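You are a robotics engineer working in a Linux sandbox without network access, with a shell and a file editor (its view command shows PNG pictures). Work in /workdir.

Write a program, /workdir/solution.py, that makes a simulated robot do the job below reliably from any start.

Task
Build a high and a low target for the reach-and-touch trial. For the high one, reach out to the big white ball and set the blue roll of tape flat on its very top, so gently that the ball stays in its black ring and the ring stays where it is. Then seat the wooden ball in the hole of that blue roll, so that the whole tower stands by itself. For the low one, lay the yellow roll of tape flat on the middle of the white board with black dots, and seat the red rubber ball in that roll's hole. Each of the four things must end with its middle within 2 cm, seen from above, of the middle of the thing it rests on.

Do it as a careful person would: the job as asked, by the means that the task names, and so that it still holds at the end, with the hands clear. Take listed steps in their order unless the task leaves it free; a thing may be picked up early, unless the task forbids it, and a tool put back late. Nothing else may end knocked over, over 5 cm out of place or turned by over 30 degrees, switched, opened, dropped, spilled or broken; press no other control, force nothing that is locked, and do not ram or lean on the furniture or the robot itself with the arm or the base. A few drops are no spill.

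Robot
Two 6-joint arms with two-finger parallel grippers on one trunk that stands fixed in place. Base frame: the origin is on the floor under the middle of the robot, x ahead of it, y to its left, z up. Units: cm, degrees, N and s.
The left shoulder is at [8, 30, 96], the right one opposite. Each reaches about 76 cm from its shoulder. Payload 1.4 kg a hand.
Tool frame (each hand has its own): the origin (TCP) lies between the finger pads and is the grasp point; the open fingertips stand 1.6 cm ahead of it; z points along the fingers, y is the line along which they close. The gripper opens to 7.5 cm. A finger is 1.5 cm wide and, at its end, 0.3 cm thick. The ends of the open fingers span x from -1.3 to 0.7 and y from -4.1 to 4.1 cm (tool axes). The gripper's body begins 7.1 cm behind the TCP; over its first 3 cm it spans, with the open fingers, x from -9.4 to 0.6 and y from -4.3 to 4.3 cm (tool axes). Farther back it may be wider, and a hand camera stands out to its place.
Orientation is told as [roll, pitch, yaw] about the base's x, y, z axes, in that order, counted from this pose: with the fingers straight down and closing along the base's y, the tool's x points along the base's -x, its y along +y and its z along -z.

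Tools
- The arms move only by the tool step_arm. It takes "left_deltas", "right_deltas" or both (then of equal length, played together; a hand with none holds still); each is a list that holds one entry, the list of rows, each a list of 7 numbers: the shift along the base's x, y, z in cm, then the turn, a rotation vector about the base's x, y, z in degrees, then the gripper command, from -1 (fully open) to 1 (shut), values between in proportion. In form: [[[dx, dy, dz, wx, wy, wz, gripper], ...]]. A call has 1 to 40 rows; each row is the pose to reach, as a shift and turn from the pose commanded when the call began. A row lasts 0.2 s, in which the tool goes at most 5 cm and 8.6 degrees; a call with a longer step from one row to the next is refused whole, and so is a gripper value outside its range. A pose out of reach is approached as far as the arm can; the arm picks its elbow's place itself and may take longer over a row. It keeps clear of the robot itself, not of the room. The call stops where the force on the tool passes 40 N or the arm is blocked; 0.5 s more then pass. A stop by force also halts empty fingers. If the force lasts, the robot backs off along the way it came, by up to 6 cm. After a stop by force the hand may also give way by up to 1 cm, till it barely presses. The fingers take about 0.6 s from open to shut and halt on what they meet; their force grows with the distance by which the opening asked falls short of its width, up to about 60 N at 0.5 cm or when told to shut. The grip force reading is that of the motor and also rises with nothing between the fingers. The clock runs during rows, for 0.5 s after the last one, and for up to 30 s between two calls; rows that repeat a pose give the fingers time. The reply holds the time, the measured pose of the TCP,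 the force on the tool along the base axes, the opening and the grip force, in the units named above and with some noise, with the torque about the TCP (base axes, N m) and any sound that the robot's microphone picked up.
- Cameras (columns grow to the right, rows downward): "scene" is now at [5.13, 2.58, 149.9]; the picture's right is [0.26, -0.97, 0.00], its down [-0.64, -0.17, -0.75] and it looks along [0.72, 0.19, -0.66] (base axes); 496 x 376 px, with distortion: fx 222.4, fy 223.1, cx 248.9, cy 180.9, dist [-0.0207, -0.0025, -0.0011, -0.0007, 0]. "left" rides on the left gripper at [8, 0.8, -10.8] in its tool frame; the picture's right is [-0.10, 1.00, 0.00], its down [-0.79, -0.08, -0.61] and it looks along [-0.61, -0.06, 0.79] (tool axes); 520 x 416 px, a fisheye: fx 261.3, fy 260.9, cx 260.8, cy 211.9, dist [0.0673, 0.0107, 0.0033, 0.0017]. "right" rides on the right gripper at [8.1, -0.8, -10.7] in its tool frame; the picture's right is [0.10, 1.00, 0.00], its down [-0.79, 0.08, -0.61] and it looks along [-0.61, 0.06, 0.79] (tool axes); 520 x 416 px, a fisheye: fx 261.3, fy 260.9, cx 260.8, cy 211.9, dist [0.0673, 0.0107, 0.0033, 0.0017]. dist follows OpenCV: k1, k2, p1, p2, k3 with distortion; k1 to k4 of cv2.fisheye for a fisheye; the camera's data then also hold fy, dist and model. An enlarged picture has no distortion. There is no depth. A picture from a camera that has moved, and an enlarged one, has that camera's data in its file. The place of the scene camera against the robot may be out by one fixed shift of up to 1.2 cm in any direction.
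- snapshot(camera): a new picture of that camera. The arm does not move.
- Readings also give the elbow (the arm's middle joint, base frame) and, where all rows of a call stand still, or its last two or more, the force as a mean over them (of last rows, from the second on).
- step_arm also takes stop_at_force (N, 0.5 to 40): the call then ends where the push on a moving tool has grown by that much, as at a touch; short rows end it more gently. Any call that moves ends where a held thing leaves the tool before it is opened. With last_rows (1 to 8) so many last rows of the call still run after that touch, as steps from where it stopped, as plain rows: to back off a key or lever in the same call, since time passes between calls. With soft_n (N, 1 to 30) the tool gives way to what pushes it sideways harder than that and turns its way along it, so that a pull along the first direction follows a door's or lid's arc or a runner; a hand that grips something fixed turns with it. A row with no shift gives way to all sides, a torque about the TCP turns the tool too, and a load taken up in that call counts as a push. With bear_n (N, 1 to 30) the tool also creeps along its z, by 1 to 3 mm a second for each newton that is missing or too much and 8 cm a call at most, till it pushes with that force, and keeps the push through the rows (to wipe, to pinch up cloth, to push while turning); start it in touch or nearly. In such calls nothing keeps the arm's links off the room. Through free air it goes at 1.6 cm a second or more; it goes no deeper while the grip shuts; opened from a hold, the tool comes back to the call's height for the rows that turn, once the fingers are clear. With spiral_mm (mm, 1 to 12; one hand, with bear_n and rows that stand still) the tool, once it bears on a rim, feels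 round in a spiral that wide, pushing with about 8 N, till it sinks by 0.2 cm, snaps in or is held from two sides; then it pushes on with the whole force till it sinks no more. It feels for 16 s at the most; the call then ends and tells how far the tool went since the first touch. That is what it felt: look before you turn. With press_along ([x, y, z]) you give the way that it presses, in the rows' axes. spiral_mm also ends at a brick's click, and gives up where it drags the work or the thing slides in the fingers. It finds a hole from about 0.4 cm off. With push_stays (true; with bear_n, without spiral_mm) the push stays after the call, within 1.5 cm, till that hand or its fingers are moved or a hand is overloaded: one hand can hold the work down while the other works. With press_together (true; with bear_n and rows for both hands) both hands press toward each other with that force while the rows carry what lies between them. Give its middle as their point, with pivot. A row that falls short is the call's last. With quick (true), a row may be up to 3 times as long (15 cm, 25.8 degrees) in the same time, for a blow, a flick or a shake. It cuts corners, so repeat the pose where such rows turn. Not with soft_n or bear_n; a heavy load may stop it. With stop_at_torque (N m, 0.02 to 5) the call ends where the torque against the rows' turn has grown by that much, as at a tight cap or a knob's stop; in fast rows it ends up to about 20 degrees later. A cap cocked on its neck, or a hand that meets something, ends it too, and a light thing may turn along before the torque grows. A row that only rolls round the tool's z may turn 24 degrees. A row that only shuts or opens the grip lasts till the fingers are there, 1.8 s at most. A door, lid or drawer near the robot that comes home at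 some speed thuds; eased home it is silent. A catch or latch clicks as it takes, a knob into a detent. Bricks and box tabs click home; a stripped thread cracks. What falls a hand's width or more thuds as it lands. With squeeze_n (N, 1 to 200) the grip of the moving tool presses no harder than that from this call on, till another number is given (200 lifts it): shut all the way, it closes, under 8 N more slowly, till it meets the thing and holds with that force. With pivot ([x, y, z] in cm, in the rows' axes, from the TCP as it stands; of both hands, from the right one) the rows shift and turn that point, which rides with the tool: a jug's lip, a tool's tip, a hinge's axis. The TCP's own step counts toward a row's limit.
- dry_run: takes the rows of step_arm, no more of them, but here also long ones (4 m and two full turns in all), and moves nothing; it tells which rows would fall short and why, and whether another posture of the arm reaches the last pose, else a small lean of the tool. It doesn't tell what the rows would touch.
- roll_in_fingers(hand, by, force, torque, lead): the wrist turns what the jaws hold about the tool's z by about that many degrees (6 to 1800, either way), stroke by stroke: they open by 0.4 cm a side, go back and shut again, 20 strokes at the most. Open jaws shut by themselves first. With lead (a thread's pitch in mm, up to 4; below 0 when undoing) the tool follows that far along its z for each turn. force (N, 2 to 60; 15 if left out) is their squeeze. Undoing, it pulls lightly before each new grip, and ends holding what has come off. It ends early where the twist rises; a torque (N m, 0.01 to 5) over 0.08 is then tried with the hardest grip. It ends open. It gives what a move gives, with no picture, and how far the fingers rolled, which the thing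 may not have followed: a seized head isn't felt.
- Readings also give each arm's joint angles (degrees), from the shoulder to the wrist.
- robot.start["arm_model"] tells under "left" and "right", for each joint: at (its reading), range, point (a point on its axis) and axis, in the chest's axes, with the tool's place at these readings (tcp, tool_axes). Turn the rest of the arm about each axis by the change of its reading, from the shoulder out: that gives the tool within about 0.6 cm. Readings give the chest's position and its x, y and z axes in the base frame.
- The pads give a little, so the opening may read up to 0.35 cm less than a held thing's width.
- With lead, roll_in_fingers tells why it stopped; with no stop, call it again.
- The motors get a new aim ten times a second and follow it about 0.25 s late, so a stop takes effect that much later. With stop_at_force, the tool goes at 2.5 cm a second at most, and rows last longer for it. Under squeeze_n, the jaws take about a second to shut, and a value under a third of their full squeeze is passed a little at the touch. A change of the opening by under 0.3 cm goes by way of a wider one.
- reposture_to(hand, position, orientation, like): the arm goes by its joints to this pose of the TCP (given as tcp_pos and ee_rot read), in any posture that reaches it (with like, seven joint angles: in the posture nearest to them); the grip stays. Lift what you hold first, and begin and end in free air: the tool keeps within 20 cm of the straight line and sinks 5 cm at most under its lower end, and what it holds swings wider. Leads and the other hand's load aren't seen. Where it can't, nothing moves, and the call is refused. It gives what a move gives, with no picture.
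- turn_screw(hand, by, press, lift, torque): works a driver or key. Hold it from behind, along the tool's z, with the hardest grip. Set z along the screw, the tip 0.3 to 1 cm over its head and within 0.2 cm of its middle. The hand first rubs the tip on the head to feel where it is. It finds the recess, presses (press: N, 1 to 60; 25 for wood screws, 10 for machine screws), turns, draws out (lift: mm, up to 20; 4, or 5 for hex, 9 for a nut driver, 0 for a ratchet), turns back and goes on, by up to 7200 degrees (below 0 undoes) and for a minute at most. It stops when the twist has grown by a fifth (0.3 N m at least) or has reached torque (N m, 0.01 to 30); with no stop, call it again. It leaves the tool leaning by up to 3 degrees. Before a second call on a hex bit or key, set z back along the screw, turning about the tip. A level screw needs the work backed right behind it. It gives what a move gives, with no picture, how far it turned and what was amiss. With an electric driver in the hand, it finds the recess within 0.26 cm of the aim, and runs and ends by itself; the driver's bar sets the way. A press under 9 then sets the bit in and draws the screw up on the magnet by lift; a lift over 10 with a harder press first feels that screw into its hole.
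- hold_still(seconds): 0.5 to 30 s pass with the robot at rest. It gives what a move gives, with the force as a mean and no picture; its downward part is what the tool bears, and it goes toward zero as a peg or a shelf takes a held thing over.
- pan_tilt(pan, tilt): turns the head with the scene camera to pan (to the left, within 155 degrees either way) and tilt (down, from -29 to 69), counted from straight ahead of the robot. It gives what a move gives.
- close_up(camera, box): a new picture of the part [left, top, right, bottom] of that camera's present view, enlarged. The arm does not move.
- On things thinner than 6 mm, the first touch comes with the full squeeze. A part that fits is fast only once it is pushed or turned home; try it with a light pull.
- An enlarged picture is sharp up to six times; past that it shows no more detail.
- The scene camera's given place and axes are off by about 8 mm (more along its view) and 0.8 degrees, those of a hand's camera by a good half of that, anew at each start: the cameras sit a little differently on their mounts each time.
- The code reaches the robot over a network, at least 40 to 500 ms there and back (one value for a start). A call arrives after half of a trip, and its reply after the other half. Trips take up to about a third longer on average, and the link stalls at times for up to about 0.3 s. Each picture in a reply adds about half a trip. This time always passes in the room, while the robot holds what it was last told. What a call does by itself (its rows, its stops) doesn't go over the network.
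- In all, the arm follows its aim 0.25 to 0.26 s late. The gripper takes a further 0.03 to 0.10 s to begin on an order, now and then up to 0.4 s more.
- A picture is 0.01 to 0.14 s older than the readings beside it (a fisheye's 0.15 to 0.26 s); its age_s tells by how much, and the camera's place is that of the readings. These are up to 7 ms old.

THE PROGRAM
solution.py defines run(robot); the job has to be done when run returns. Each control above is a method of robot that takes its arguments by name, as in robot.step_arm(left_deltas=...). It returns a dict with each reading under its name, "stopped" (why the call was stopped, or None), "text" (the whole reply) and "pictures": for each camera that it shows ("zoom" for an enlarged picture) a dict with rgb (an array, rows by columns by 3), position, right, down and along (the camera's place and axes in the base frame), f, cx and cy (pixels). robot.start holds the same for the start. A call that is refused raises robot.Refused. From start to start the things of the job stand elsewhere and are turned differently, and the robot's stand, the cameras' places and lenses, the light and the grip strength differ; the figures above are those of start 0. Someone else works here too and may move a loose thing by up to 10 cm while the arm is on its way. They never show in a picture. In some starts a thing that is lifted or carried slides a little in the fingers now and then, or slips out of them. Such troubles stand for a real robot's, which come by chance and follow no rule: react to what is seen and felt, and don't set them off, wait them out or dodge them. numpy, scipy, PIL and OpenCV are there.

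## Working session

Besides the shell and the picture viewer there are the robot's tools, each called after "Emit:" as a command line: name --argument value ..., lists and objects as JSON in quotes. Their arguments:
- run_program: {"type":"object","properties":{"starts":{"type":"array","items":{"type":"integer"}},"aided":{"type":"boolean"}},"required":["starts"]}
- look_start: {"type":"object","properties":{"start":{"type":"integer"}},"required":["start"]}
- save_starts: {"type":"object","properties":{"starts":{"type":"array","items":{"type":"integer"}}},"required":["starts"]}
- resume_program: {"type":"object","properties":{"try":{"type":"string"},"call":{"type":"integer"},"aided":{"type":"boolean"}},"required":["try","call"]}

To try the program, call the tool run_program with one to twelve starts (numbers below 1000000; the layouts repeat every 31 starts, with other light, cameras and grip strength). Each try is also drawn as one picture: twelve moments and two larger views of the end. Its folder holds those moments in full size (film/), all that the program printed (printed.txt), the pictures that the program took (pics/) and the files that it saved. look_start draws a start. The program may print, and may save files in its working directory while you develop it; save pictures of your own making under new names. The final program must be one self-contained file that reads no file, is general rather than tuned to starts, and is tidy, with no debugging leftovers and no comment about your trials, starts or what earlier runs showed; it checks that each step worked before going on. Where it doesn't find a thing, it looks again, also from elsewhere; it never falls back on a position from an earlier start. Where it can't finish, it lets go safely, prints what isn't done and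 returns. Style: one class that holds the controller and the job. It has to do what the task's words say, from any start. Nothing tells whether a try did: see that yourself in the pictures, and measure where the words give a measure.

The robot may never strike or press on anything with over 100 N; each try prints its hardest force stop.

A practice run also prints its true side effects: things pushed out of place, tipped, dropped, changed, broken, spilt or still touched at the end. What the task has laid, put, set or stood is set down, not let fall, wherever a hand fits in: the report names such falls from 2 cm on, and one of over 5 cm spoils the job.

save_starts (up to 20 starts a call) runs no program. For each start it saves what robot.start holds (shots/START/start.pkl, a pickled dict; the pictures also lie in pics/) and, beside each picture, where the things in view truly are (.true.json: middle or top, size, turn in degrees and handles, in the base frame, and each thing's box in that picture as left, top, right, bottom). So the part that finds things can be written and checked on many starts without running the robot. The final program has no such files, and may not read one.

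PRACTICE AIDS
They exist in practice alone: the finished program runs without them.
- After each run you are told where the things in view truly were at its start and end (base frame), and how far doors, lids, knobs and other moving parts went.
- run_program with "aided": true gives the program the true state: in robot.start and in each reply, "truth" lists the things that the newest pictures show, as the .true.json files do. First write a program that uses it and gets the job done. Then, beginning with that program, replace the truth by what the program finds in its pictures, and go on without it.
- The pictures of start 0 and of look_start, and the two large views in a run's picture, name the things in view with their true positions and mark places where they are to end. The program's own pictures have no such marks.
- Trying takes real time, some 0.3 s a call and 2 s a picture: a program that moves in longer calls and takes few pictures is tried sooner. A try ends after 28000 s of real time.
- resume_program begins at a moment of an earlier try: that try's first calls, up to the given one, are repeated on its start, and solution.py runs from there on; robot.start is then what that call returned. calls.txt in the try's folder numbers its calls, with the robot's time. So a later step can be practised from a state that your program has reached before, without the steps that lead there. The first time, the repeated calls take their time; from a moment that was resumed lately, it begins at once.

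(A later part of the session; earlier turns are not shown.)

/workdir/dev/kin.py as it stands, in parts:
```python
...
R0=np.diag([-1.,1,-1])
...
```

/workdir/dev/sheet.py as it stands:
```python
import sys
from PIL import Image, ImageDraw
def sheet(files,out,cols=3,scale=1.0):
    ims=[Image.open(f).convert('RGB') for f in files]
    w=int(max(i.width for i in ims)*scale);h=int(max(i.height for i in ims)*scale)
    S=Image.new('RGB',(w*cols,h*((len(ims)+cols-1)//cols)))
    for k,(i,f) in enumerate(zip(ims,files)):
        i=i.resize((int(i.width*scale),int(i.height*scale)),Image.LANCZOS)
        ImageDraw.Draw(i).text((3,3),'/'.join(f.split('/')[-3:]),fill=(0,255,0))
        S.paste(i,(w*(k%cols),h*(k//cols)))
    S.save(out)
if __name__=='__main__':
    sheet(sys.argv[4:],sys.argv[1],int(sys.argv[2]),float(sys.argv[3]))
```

View /workdir/pics/a.png

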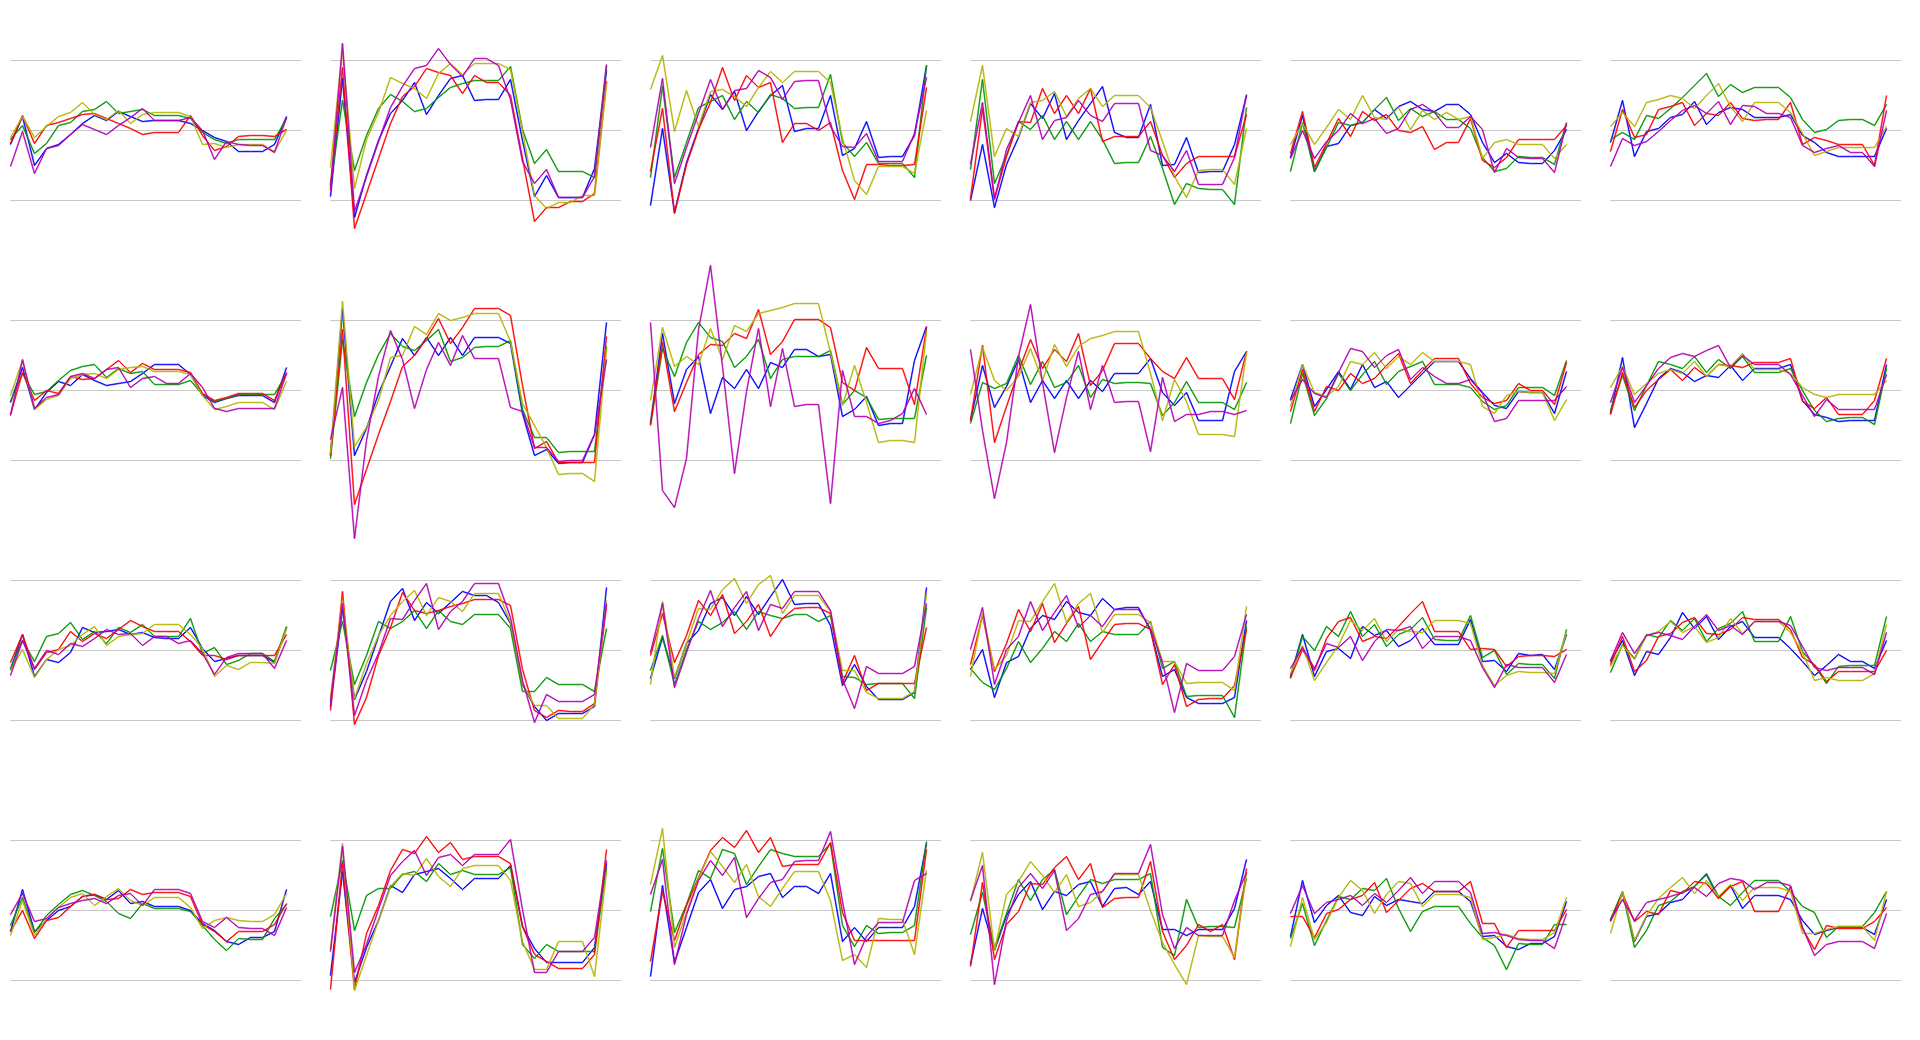

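```bash
cd /workdir/dev; cat > mount.py <<'E'
from kin import *
import cv2
np.set_printoptions(precision=2,suppress=True,linewidth=220)
def pose(r,h='right'): return np.array(r[h+'_tcp_pos']),Rot.from_euler('xyz',r[h+'_ee_rot'],degrees=True).as_matrix()@R0
T=[]
for s in range(8):
    d=pickle.load(open(f'../shots/{s}/start.pkl','rb'))
    for h in('left','right'):
        p,R=pose(d,h);P=d['pictures'][h]
        print(s,h,R.T@(P['position']-p),R.T@P['right'],R.T@P['along'],P['f'],P['fy'],P['cx'],P['cy'],P['dist'])
        T.append(cv2.resize(P['rgb'][140:340,60:460,::-1],None,fx=1.2,fy=1.2))
cv2.imwrite('../pics/a.png',np.vstack([np.hstack(T[i:i+4]) for i in range(0,16,4)]))
a=cv2.imread('../runs/004_start0/pics/049_zoom.png')
cv2.imwrite('../pics/b.png',cv2.resize(a[150:450],None,fx=3,fy=3,interpolation=cv2.INTER_CUBIC))
E
python3 mount.py
```

```text
0 left [  8.05   0.79 -10.85] [-0.1  1.  -0. ] [-0.61 -0.06  0.79] 261.3 260.9 260.8 211.9 [0.07 0.01 0.   0.  ]
0 right [  8.01  -0.8  -10.68] [ 0.1  1.  -0. ] [-0.61  0.06  0.79] 261.3 260.9 260.8 211.9 [0.07 0.01 0.   0.  ]
1 left [  7.95   0.72 -10.89] [-0.1  1.   0. ] [-0.61 -0.06  0.79] 261.3 260.9 260.8 211.9 [0.07 0.01 0.   0.  ]
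1 right [  8.    -0.72 -10.72] [0.1 1.  0. ] [-0.61  0.06  0.79] 261.3 260.9 260.8 211.9 [0.07 0.01 0.   0.  ]
2 left [  7.99   0.65 -10.86] [-0.1  1.  -0. ] [-0.61 -0.06  0.79] 261.3 260.9 260.8 211.9 [0.07 0.01 0.   0.  ]
2 right [  7.94  -0.71 -10.76] [0.1 1.  0. ] [-0.61  0.06  0.79] 261.3 260.9 260.8 211.9 [0.07 0.01 0.   0.  ]
3 left [  7.95   0.83 -10.86] [-0.1  1.  -0. ] [-0.61 -0.06  0.79] 261.3 260.9 260.8 211.9 [0.07 0.01 0.   0.  ]
3 right [  8.03  -0.77 -10.74] [ 0.1  1.  -0. ] [-0.61  0.06  0.79] 261.3 260.9 260.8 211.9 [0.07 0.01 0.   0.  ]
4 left [  8.08   0.84 -10.88] [-0.1  1.   0. ] [-0.61 -0.06  0.79] 261.3 260.9 260.8 211.9 [0.07 0.01 0.   0.  ]
4 right [  7.94  -0.82 -10.74] [0.1 1.  0. ] [-0.61  0.06  0.79] 261.3 260.9 260.8 211.9 [0.07 0.01 0.   0.  ]
5 left [  7.96   0.84 -10.83] [-0.1  1.   0. ] [-0.61 -0.06  0.79] 261.3 260.9 260.8 211.9 [0.07 0.01 0.   0.  ]
5 right [  7.99  -0.8  -10.75] [0.1 1.  0. ] [-0.61  0.06  0.79] 261.3 260.9 260.8 211.9 [0.07 0.01 0.   0.  ]
6 left [  7.93   0.71 -10.87] [-0.1  1.  -0. ] [-0.61 -0.06  0.79] 261.3 260.9 260.8 211.9 [0.07 0.01 0.   0.  ]
6 right [  8.01  -0.72 -10.71] [0.1 1.  0. ] [-0.61  0.06  0.79] 261.3 260.9 260.8 211.9 [0.07 0.01 0.   0.  ]
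7 left [  7.9    0.77 -10.83] [-0.1  1.  -0. ] [-0.61 -0.06  0.79] 261.3 260.9 260.8 211.9 [0.07 0.01 0.   0.  ]
7 right [  7.99  -0.78 -10.73] [ 0.1  1.  -0. ] [-0.61  0.06  0.79] 261.3 260.9 260.8 211.9 [0.07 0.01 0.   0.  ]
```

View /workdir/pics/a.png

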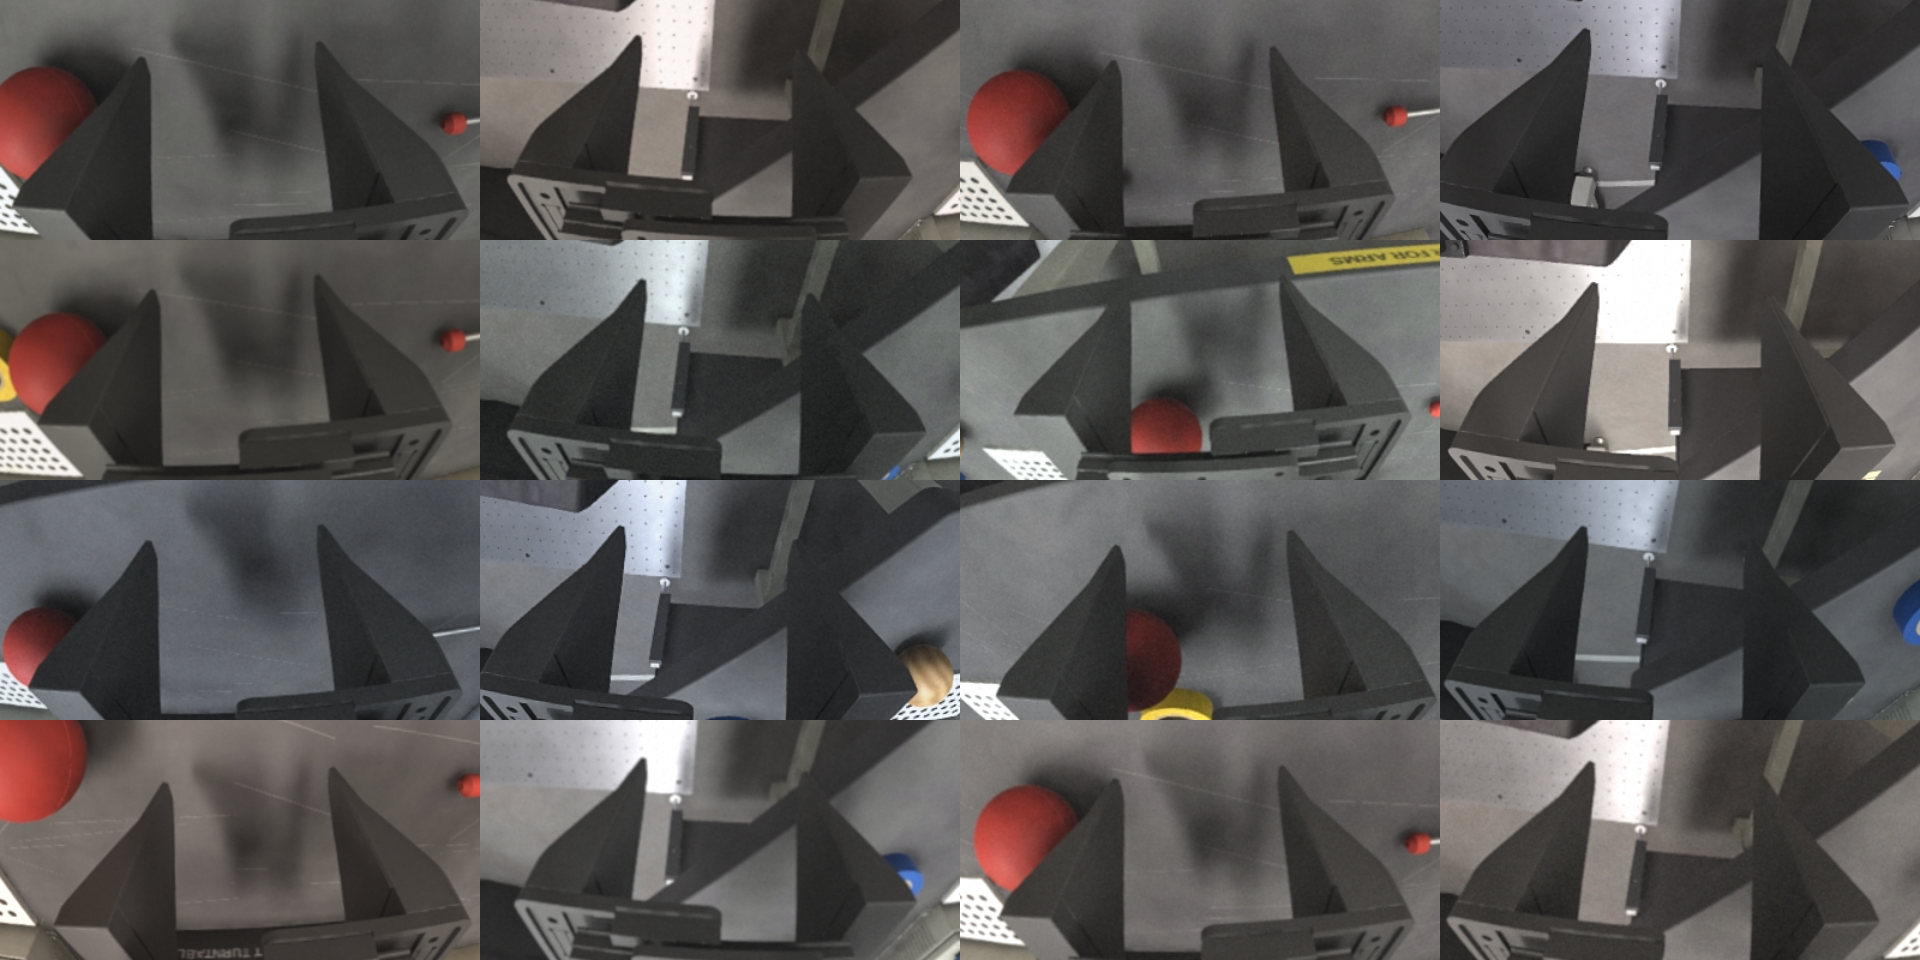

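View /workdir/pics/b.png

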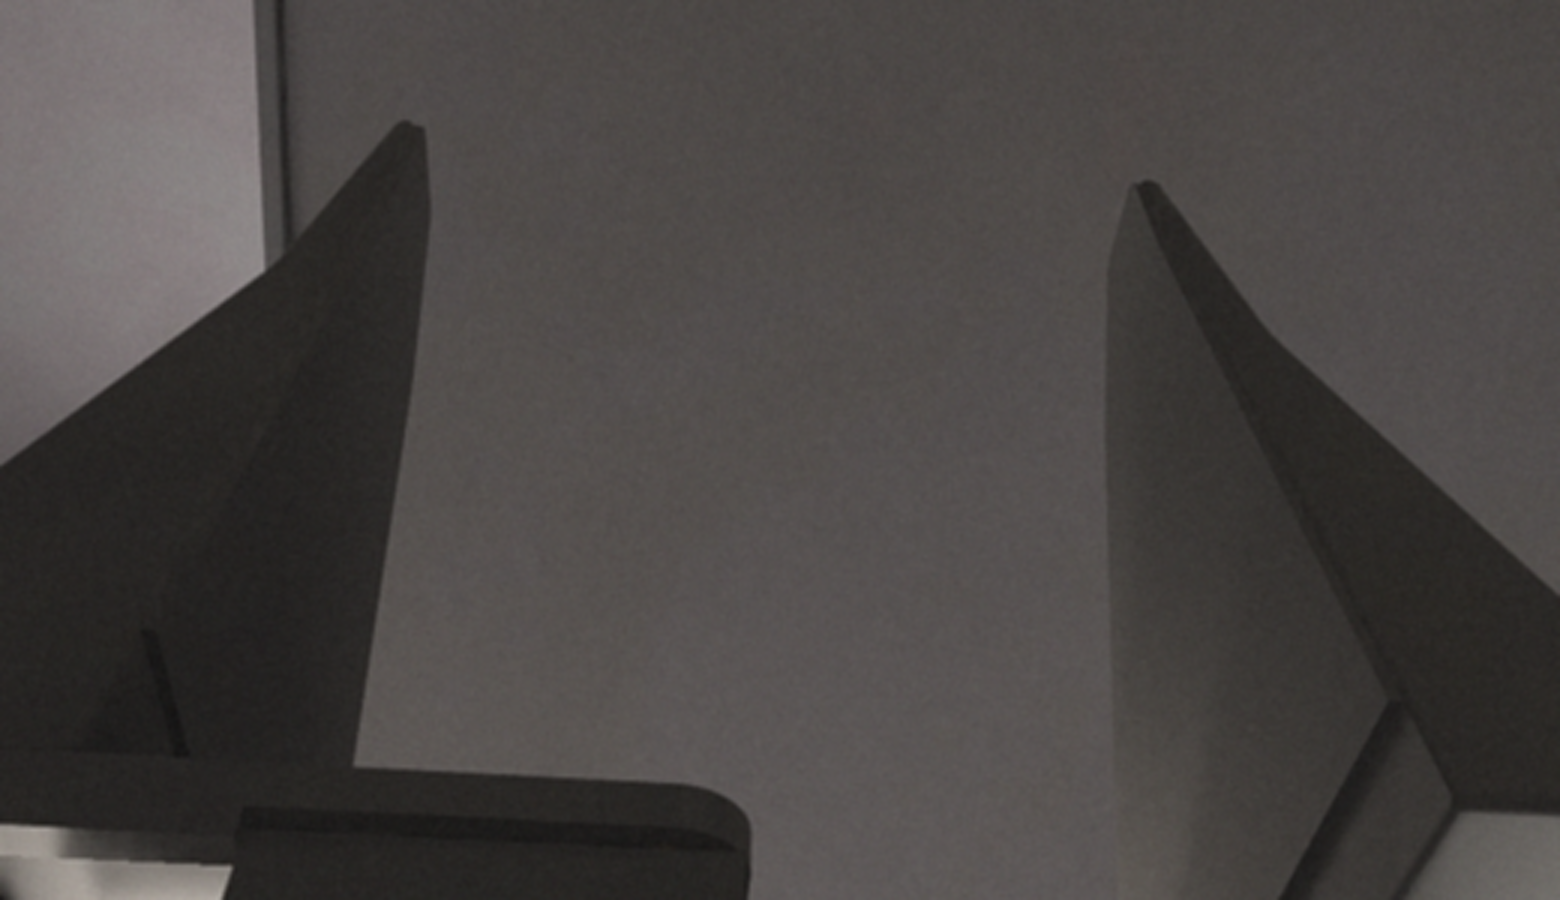

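```bash
cd /workdir/dev; cat > vis.py <<'E'
import numpy as np, cv2
from scipy.spatial.transform import Rotation as Rot
def unit(v): return v/np.linalg.norm(v,axis=-1,keepdims=True)
def turn(v): return Rot.from_rotvec(v,degrees=True).as_matrix()
def view(pic,**k):
    d=dict(pic); d['axes']=np.array([pic['right'],pic['down'],pic['along']]).T; d['position']=np.array(pic['position']); d.update(k); return d
def project(pic,points):
    v=(points-pic['position'])@pic['axes']
    k=pic.get('dist')
    if pic.get('model')=='fisheye':
        r=np.hypot(v[...,0],v[...,1])+1e-9; a=np.arctan2(r,v[...,2]); s=a*np.polyval([*k[::-1],1],a*a)/r
        x,y=v[...,0]*s,v[...,1]*s
    else:
        z=np.maximum(v[...,2],1e-3); x,y=v[...,0]/z,v[...,1]/z
        if k is not None:
            r=x*x+y*y; s=1+r*(k[0]+r*(k[1]+r*k[4]))
            x,y=x*s+2*k[2]*x*y+k[3]*(r+2*x*x),y*s+k[2]*(r+2*y*y)+2*k[3]*x*y
    return np.stack([pic['cx']+pic['f']*x,pic['cy']+pic.get('fy',pic['f'])*y],-1)
def rays(pic,pixels):
    xy=(np.asarray(pixels,float).reshape(-1,2)-[pic['cx'],pic['cy']])/[pic['f'],pic.get('fy',pic['f'])]
    k=pic.get('dist')
    if pic.get('model')=='fisheye':
        r=a=np.linalg.norm(xy,axis=1)+1e-9
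        for _ in range(12): a=r/np.polyval([*k[::-1],1],a*a)
        v=np.c_[xy*(np.sin(a)/r)[:,None],np.cos(a)]
    else:
        if k is not None: xy=cv2.undistortPoints(xy[:,None],np.eye(3),np.asarray(k,float))[:,0]
        v=np.c_[xy,np.ones(len(xy))]
    return unit(v@pic['axes'].T)
def sample(image,pixels):
    p=np.asarray(pixels,np.float32)
    from scipy.ndimage import map_coordinates
    return map_coordinates(image,[p[...,1],p[...,0]],order=1,mode='nearest')
E
cat > fing.py <<'E'
from kin import *
from vis import *
np.set_printoptions(precision=2,suppress=True,linewidth=220)
def pose(r,h='right'): return np.array(r[h+'_tcp_pos']),Rot.from_euler('xyz',r[h+'_ee_rot'],degrees=True).as_matrix()@R0
V=[]
for s in range(31):
    d=pickle.load(open(f'../shots/{s}/start.pkl','rb'))
    for h in('left','right'):
        p,R=pose(d,h);P=view(d['pictures'][h]);P['position']=R.T@(P['position']-p);P['axes']=R.T@P['axes']
        P['g']=cv2.GaussianBlur(P['rgb'].astype(np.float32).mean(2),(0,0),1.0);V.append(P)
# first guess from the enlarged picture
log=pickle.load(open('../runs/004_start0/log.pkl','rb'))
i=[i for i,(n,r) in enumerate(log) if n=='close_up'][-2]
p,R=pose([r for n,r in log[:i] if n=='step_arm'][-1]);Z=view(log[i][1]['pictures']['zoom']);Z['position']=R.T@(Z['position']-p);Z['axes']=R.T@Z['axes']
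def tri(a,b):
    a=rays(Z,np.array(a)/3+[0,150])[0];b=rays(Z,np.array(b)/3+[0,150])[0]*[1,-1,1];o=Z['position'];o2=o*[1,-1,1]
    t=np.linalg.lstsq(np.c_[a,-b],o2-o,rcond=None)[0];return a,b
def onplane(a,ax,val):
    d=rays(Z,np.array(a)/3+[0,150])[0];o=Z['position'];return o+d*(val-o[ax])/d[ax]
for a in[(362,720),(415,390),(431,210),(425,128)]:print(onplane(a,1,-3.75))
for a in[(1113,780),(1106,440),(1110,265),(1133,184)]:print(onplane(a,1,3.75))
for a in[(425,128),(402,120),(278,263),(0,466),(1133,184),(1156,181),(1270,333),(1560,597)]:print(onplane(a,0,0.5))
pickle.dump(V,open('V.pkl','wb'))
E
python3 fing.py
```

```text
[-2.97 -3.75 -2.46]
[-1.32 -3.75  0.42]
[ 0.09 -3.75  1.65]
[ 1.06 -3.75  1.64]
[-3.9   3.75 -1.95]
[-1.87  3.75  1.1 ]
[-0.52  3.75  2.61]
[0.55 3.75 2.62]
[ 0.5  -3.98  2.63]
[ 0.5  -4.26  2.76]
[ 0.5  -4.77 -0.07]
[ 0.5  -6.   -2.96]
[0.5  3.78 2.71]
[0.5  4.07 2.82]
[0.5  4.6  0.06]
[ 0.5   6.01 -3.21]
```

```bash
cd /workdir/dev; cat > fing2.py <<'E'
from kin import *
from vis import *
from scipy.sparse import lil_matrix
np.set_printoptions(precision=2,suppress=True,linewidth=220)
V=pickle.load(open('V.pkl','rb'))
M=np.array([(-3.6,3.75,-3.2),(-1.8,3.75,-0.2),(-0.45,3.75,1.4),(0.55,3.75,1.6),(0.55,4.05,1.65),(0.55,4.6,-1.0),(0.55,6.0,-4.2)])
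N=[8,6,3,2,8,10]
def outline(P,M,x):
    Q=dict(P,position=P['position']+P['axes']@x[:3],axes=P['axes']@turn(x[3:]))
    t=[(np.arange(n)+.5)/n for n in N]
    pts=np.vstack([M[i]+np.outer(t[i],M[i+1]-M[i]) for i in range(6)]);tan=np.vstack([np.tile(unit(M[i+1]-M[i]),(N[i],1)) for i in range(6)])
    pts=np.vstack([pts,pts*[1,-1,1]]);tan=np.vstack([tan,-tan*[1,-1,1]])
    a=project(Q,pts);d=unit(project(Q,pts+.01*tan)-a)
    return a,np.c_[d[:,1],-d[:,0]],pts
def edges(g,a,n,reach):
    t=np.arange(-reach-1,reach+1.01,.5);pr=sample(g,a[:,None]+t[None,:,None]*n[:,None]);d=np.abs(pr[:,2:]-pr[:,:-2])
    k=d[:,1:-1].argmax(1)+1;i=np.arange(len(a));l,c,r=d[i,k-1],d[i,k],d[i,k+1]
    off=t[k+1]+.5*np.clip((l-r)/(2*(l-2*c+r)-1e-6),-1,1)
    return a+off[:,None]*n,np.clip(c/3,0,1)*(c>1.5)
def coarse(P,M):
    a,n,pts=outline(P,M,np.zeros(6))
    G=np.stack(np.meshgrid(np.arange(-1.2,1.21,.1),np.arange(-1.2,1.21,.1),np.arange(-2.1,2.11,.3)),-1).reshape(-1,3)
    px=np.round(project(P,pts[None]-(G@P['axes'].T)[:,None])).astype(int)
    gy,gx=np.gradient(P['g'])
    s=np.clip(gx[px[...,1],px[...,0]]*n[:,0]+gy[px[...,1],px[...,0]]*n[:,1],-1,4).mean(1)
    return np.r_[G[s.argmax()],0,0,0]
sig=np.array([.4,.4,.7,.3,.3,.3])
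for outer in range(2):
  X=np.array([coarse(P,M) for P in V])
  for reach in(4,3,2):
    E=[edges(P['g'],*outline(P,M,x)[:2],reach) for P,x in zip(V,X)]
    M0=M.copy();msig=np.full((7,3),1.0);msig[:4,1]=1e-3;msig[3:,0]=.3
    def res(z):
        M=z[:21].reshape(7,3);X=z[21:].reshape(-1,6);r=[]
        for P,x,(e,w) in zip(V,X,E):
            a,n,_=outline(P,M,x);d=((a-e)*n).sum(1)/.4;r+=[w*np.sign(d)*np.sqrt(4*np.log1p(d*d/4)),x/sig]
        return np.concatenate(r+[((M-M0)/msig).ravel()])
    m=2*sum(N)+6;S=lil_matrix((62*m+21,21+372));S[:,:21]=1
    for i in range(62):S[i*m:(i+1)*m,21+6*i:27+6*i]=1
    o=least_squares(res,np.r_[M.ravel(),X.ravel()],jac_sparsity=S,max_nfev=12,x_scale='jac',tr_options=dict(atol=1e-10,btol=1e-10))
    M=o.x[:21].reshape(7,3);X=o.x[21:].reshape(-1,6);print(o.cost,X.mean(0),X.std(0))
print(M);print(X[:16]);print(X[::2].mean(0),X[1::2].mean(0),np.abs(X).max(0))
T=[]
for P,x in list(zip(V,X))[:16]:
    im=cv2.resize(P['rgb'][...,::-1],None,fx=2,fy=2)
    for a in outline(P,M,x)[0]: cv2.circle(im,tuple(np.round(a*2+.5).astype(int)),1,(0,255,0),-1)
    T.append(im[300:600,280:760])
cv2.imwrite('../pics/a.png',np.vstack([np.hstack(T[i:i+4]) for i in range(0,12,4)]))
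E
time python3 fing2.py
```

```text
977.4363833402404 [0.03 0.04 0.05 0.   0.1  0.05] [0.27 0.24 0.62 0.24 0.22 0.29]
799.1326114634169 [ 0.03  0.   -0.   -0.    0.09  0.05] [0.27 0.25 0.63 0.22 0.17 0.28]
631.4869666120677 [ 0.03  0.    0.   -0.    0.08  0.05] [0.27 0.25 0.63 0.22 0.18 0.27]
905.5465345991934 [ 0.05  0.   -0.   -0.    0.06  0.06] [0.28 0.26 0.68 0.22 0.17 0.27]
826.817518977385 [ 0.04  0.    0.01 -0.    0.09  0.06] [0.28 0.25 0.68 0.21 0.17 0.28]
679.083497169883 [ 0.04  0.    0.   -0.    0.09  0.05] [0.28 0.25 0.68 0.22 0.18 0.28]
[[-1.62  3.75  0.09]
 [-1.42  3.75  0.31]
 [-0.4   3.75  1.43]
 [ 0.61  3.75  1.42]
 [ 0.71  3.99  1.4 ]
 [ 0.78  4.44 -1.4 ]
 [ 0.77  4.93 -2.58]]
[[ 0.45  0.08  0.92  0.35  0.24 -0.09]
 [ 0.09  0.61 -0.61 -0.    0.13  0.42]
 [ 0.48 -0.22 -0.71 -0.27  0.02  0.01]
 [ 0.1   0.42  1.38 -0.14 -0.07 -0.45]
 [ 0.38  0.37 -0.14  0.    0.25  0.15]
 [-0.25  0.16 -0.12 -0.12 -0.06 -0.07]
 [-0.09  0.55 -0.69  0.18 -0.14 -0.33]
 [-0.12  0.06  0.61 -0.13  0.23  0.38]
 [ 0.26 -0.17  0.53 -0.36  0.12  0.52]
 [ 0.57 -0.1   0.48 -0.01  0.39  0.39]
 [-0.13 -0.36  0.53  0.2  -0.08  0.18]
 [ 0.59 -0.09 -0.01 -0.19  0.28  0.42]
 [-0.29 -0.25 -0.05  0.19 -0.09  0.53]
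 [-0.27  0.43 -0.59  0.11  0.26  0.16]
 [ 0.21 -0.06 -0.16  0.3  -0.16 -0.5 ]
 [ 0.19  0.07  0.28 -0.03  0.18 -0.28]]
[ 0.   -0.05  0.09  0.06  0.07  0.02] [ 0.08  0.06 -0.08 -0.07  0.1   0.08] [0.59 0.61 2.1  0.66 0.5  0.57]
real	0m30.958s
user	0m29.769s
sys	0m1.064s
```

View /workdir/pics/a.png

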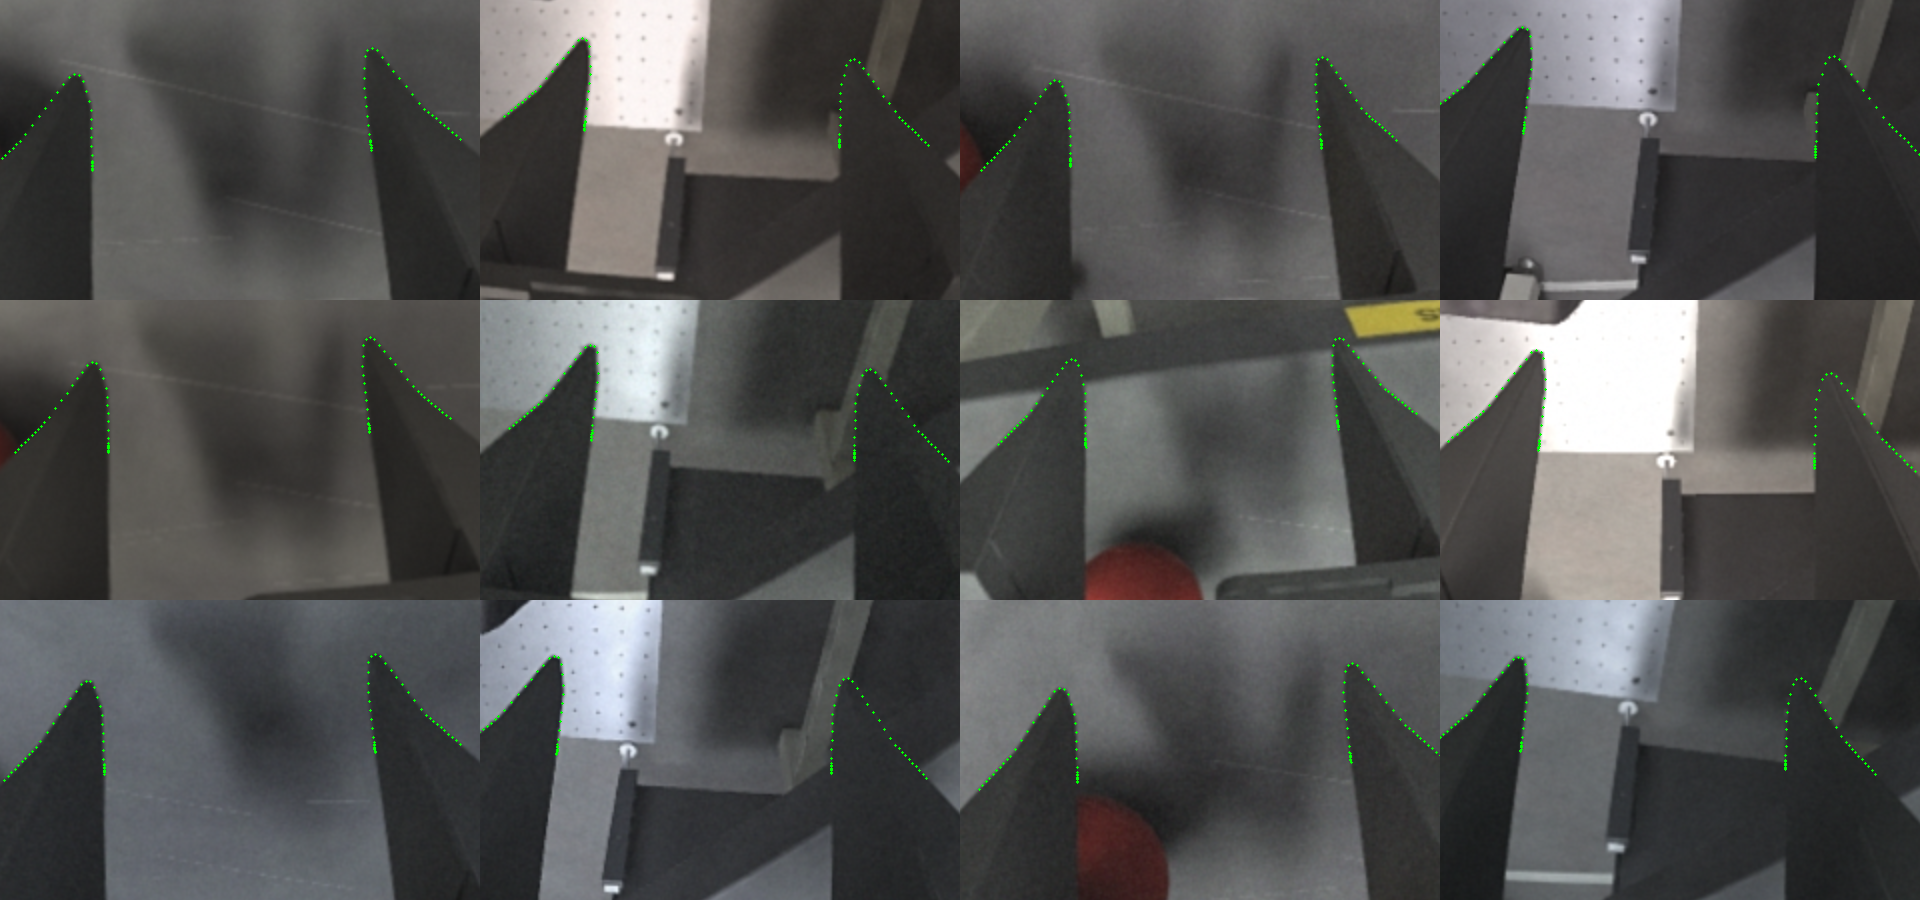

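```bash
cd /workdir/dev; sed -i 's/msig\[3:,0\]=.3/msig[3:,0]=.3;msig[0,2]=msig[6,2]=1e-3/; s/^M=np.array.*/M=np.array([(-3.5,3.75,-2.6),(-1.55,3.75,0.15),(-0.4,3.75,1.45),(0.6,3.75,1.45),(0.7,4.0,1.45),(0.75,4.45,-1.4),(0.75,5.95,-5.0)])/' fing2.py; python3 fing2.py | sed -n '6,13p'
cat > hsv.py <<'E'
from vis import *
import pickle,json
np.set_printoptions(precision=2,suppress=True,linewidth=220)
D={}
def balanced(rgb):
    im=rgb.astype(np.float32)+1; v=im.mean(2); m=(v>40)&(v<230)
    g=np.median((im/v[...,None])[m],axis=0); return im/g,g
def add(P,things,cam):
    P=view(P);im,g=balanced(P['rgb']);hsv=cv2.cvtColor(cv2.GaussianBlur(im,(0,0),.7)/255,cv2.COLOR_RGB2HSV);D.setdefault(('gain',cam),[]).append(g)
    ys=[t['centre'][1] for t in things if t['name']=='dot calibration board']
    for t in things:
        n=t['name'];c=np.array(t['centre'])
        if n=='insulating tape':
            n='blue' if c[1]<0 else 'yellow'; a=np.arange(12)*np.pi/6; pts=c+np.c_[2.5*np.cos(a),2.5*np.sin(a),np.full(12,.95)]
        elif n in('red ball','wooden ball','white ball'): pts=c+unit(np.random.randn(12,3))*t['size'][0]*.15
        else: continue
        b=t.get('box')
        if b is None or cam!='scene':continue
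        px=project(P,pts);px+=np.array([b[0]+b[2],b[1]+b[3]])/2-.5-project(P,c);px=np.round(px).astype(int)
        D.setdefault((n,cam),[]).append(np.median(hsv[px[:,1],px[:,0]],0))
for s in range(31):
    d=pickle.load(open(f'../shots/{s}/start.pkl','rb'))
    for c in('scene','left','right'): add(d['pictures'][c],json.load(open(f'../shots/{s}/pics/000_{c}.true.json'))['things'],c)
for k,v in D.items(): print(k,*np.percentile(v,[0,10,50,90,100],axis=0).T)
E
python3 hsv.py; cd ..; python3 dev/sheet.py pics/b.png 5 0.72 $(for s in 0 4 5 6; do ls runs/005_start$s/pics/*_right.png | sed -n '2p;7p;10p'; ls runs/005_start$s/pics/*_left.png | sed -n '2p;4p'; done)
```

```text
702.2119533890133 [ 0.02  0.01 -0.01  0.01  0.12  0.04] [0.27 0.24 0.62 0.24 0.23 0.29]
[[-3.32  3.76 -2.6 ]
 [-1.66  3.75 -0.04]
 [-0.39  3.75  1.38]
 [ 0.63  3.75  1.39]
 [ 0.78  3.96  1.28]
 [ 0.96  4.35 -1.66]
 [ 1.05  5.63 -5.  ]]
('gain', 'scene') [0.98 0.99 1.02 1.05 1.05] [0.98 0.99 1.   1.   1.01] [0.95 0.96 0.98 1.01 1.02]
('blue', 'scene') [219.29 220.4  221.26 222.26 222.89] [0.34 0.37 0.39 0.43 0.44] [0.55 0.68 0.73 0.79 0.88]
('white ball', 'scene') [ 43.99  51.18  61.3  148.03 226.93] [0.02 0.04 0.05 0.06 0.07] [0.75 0.87 0.96 1.01 1.04]
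('wooden ball', 'scene') [33.71 33.81 34.53 37.79 45.57] [0.33 0.36 0.4  0.42 0.43] [0.73 0.82 0.9  0.95 1.  ]
('yellow', 'scene') [46.92 47.34 48.8  53.07 57.82] [0.46 0.51 0.58 0.62 0.63] [0.75 0.85 0.9  0.95 0.98]
('red ball', 'scene') [2.56 2.79 2.95 3.19 3.37] [0.58 0.6  0.62 0.63 0.65] [0.56 0.61 0.75 0.79 0.89]
('gain', 'left') [0.96 0.99 1.02 1.06 1.08] [0.99 0.99 1.   1.01 1.02] [0.93 0.94 0.98 1.01 1.04]
('gain', 'right') [0.96 1.   1.03 1.07 1.1 ] [0.98 0.99 1.   1.01 1.02] [0.91 0.93 0.98 1.   1.04]
```

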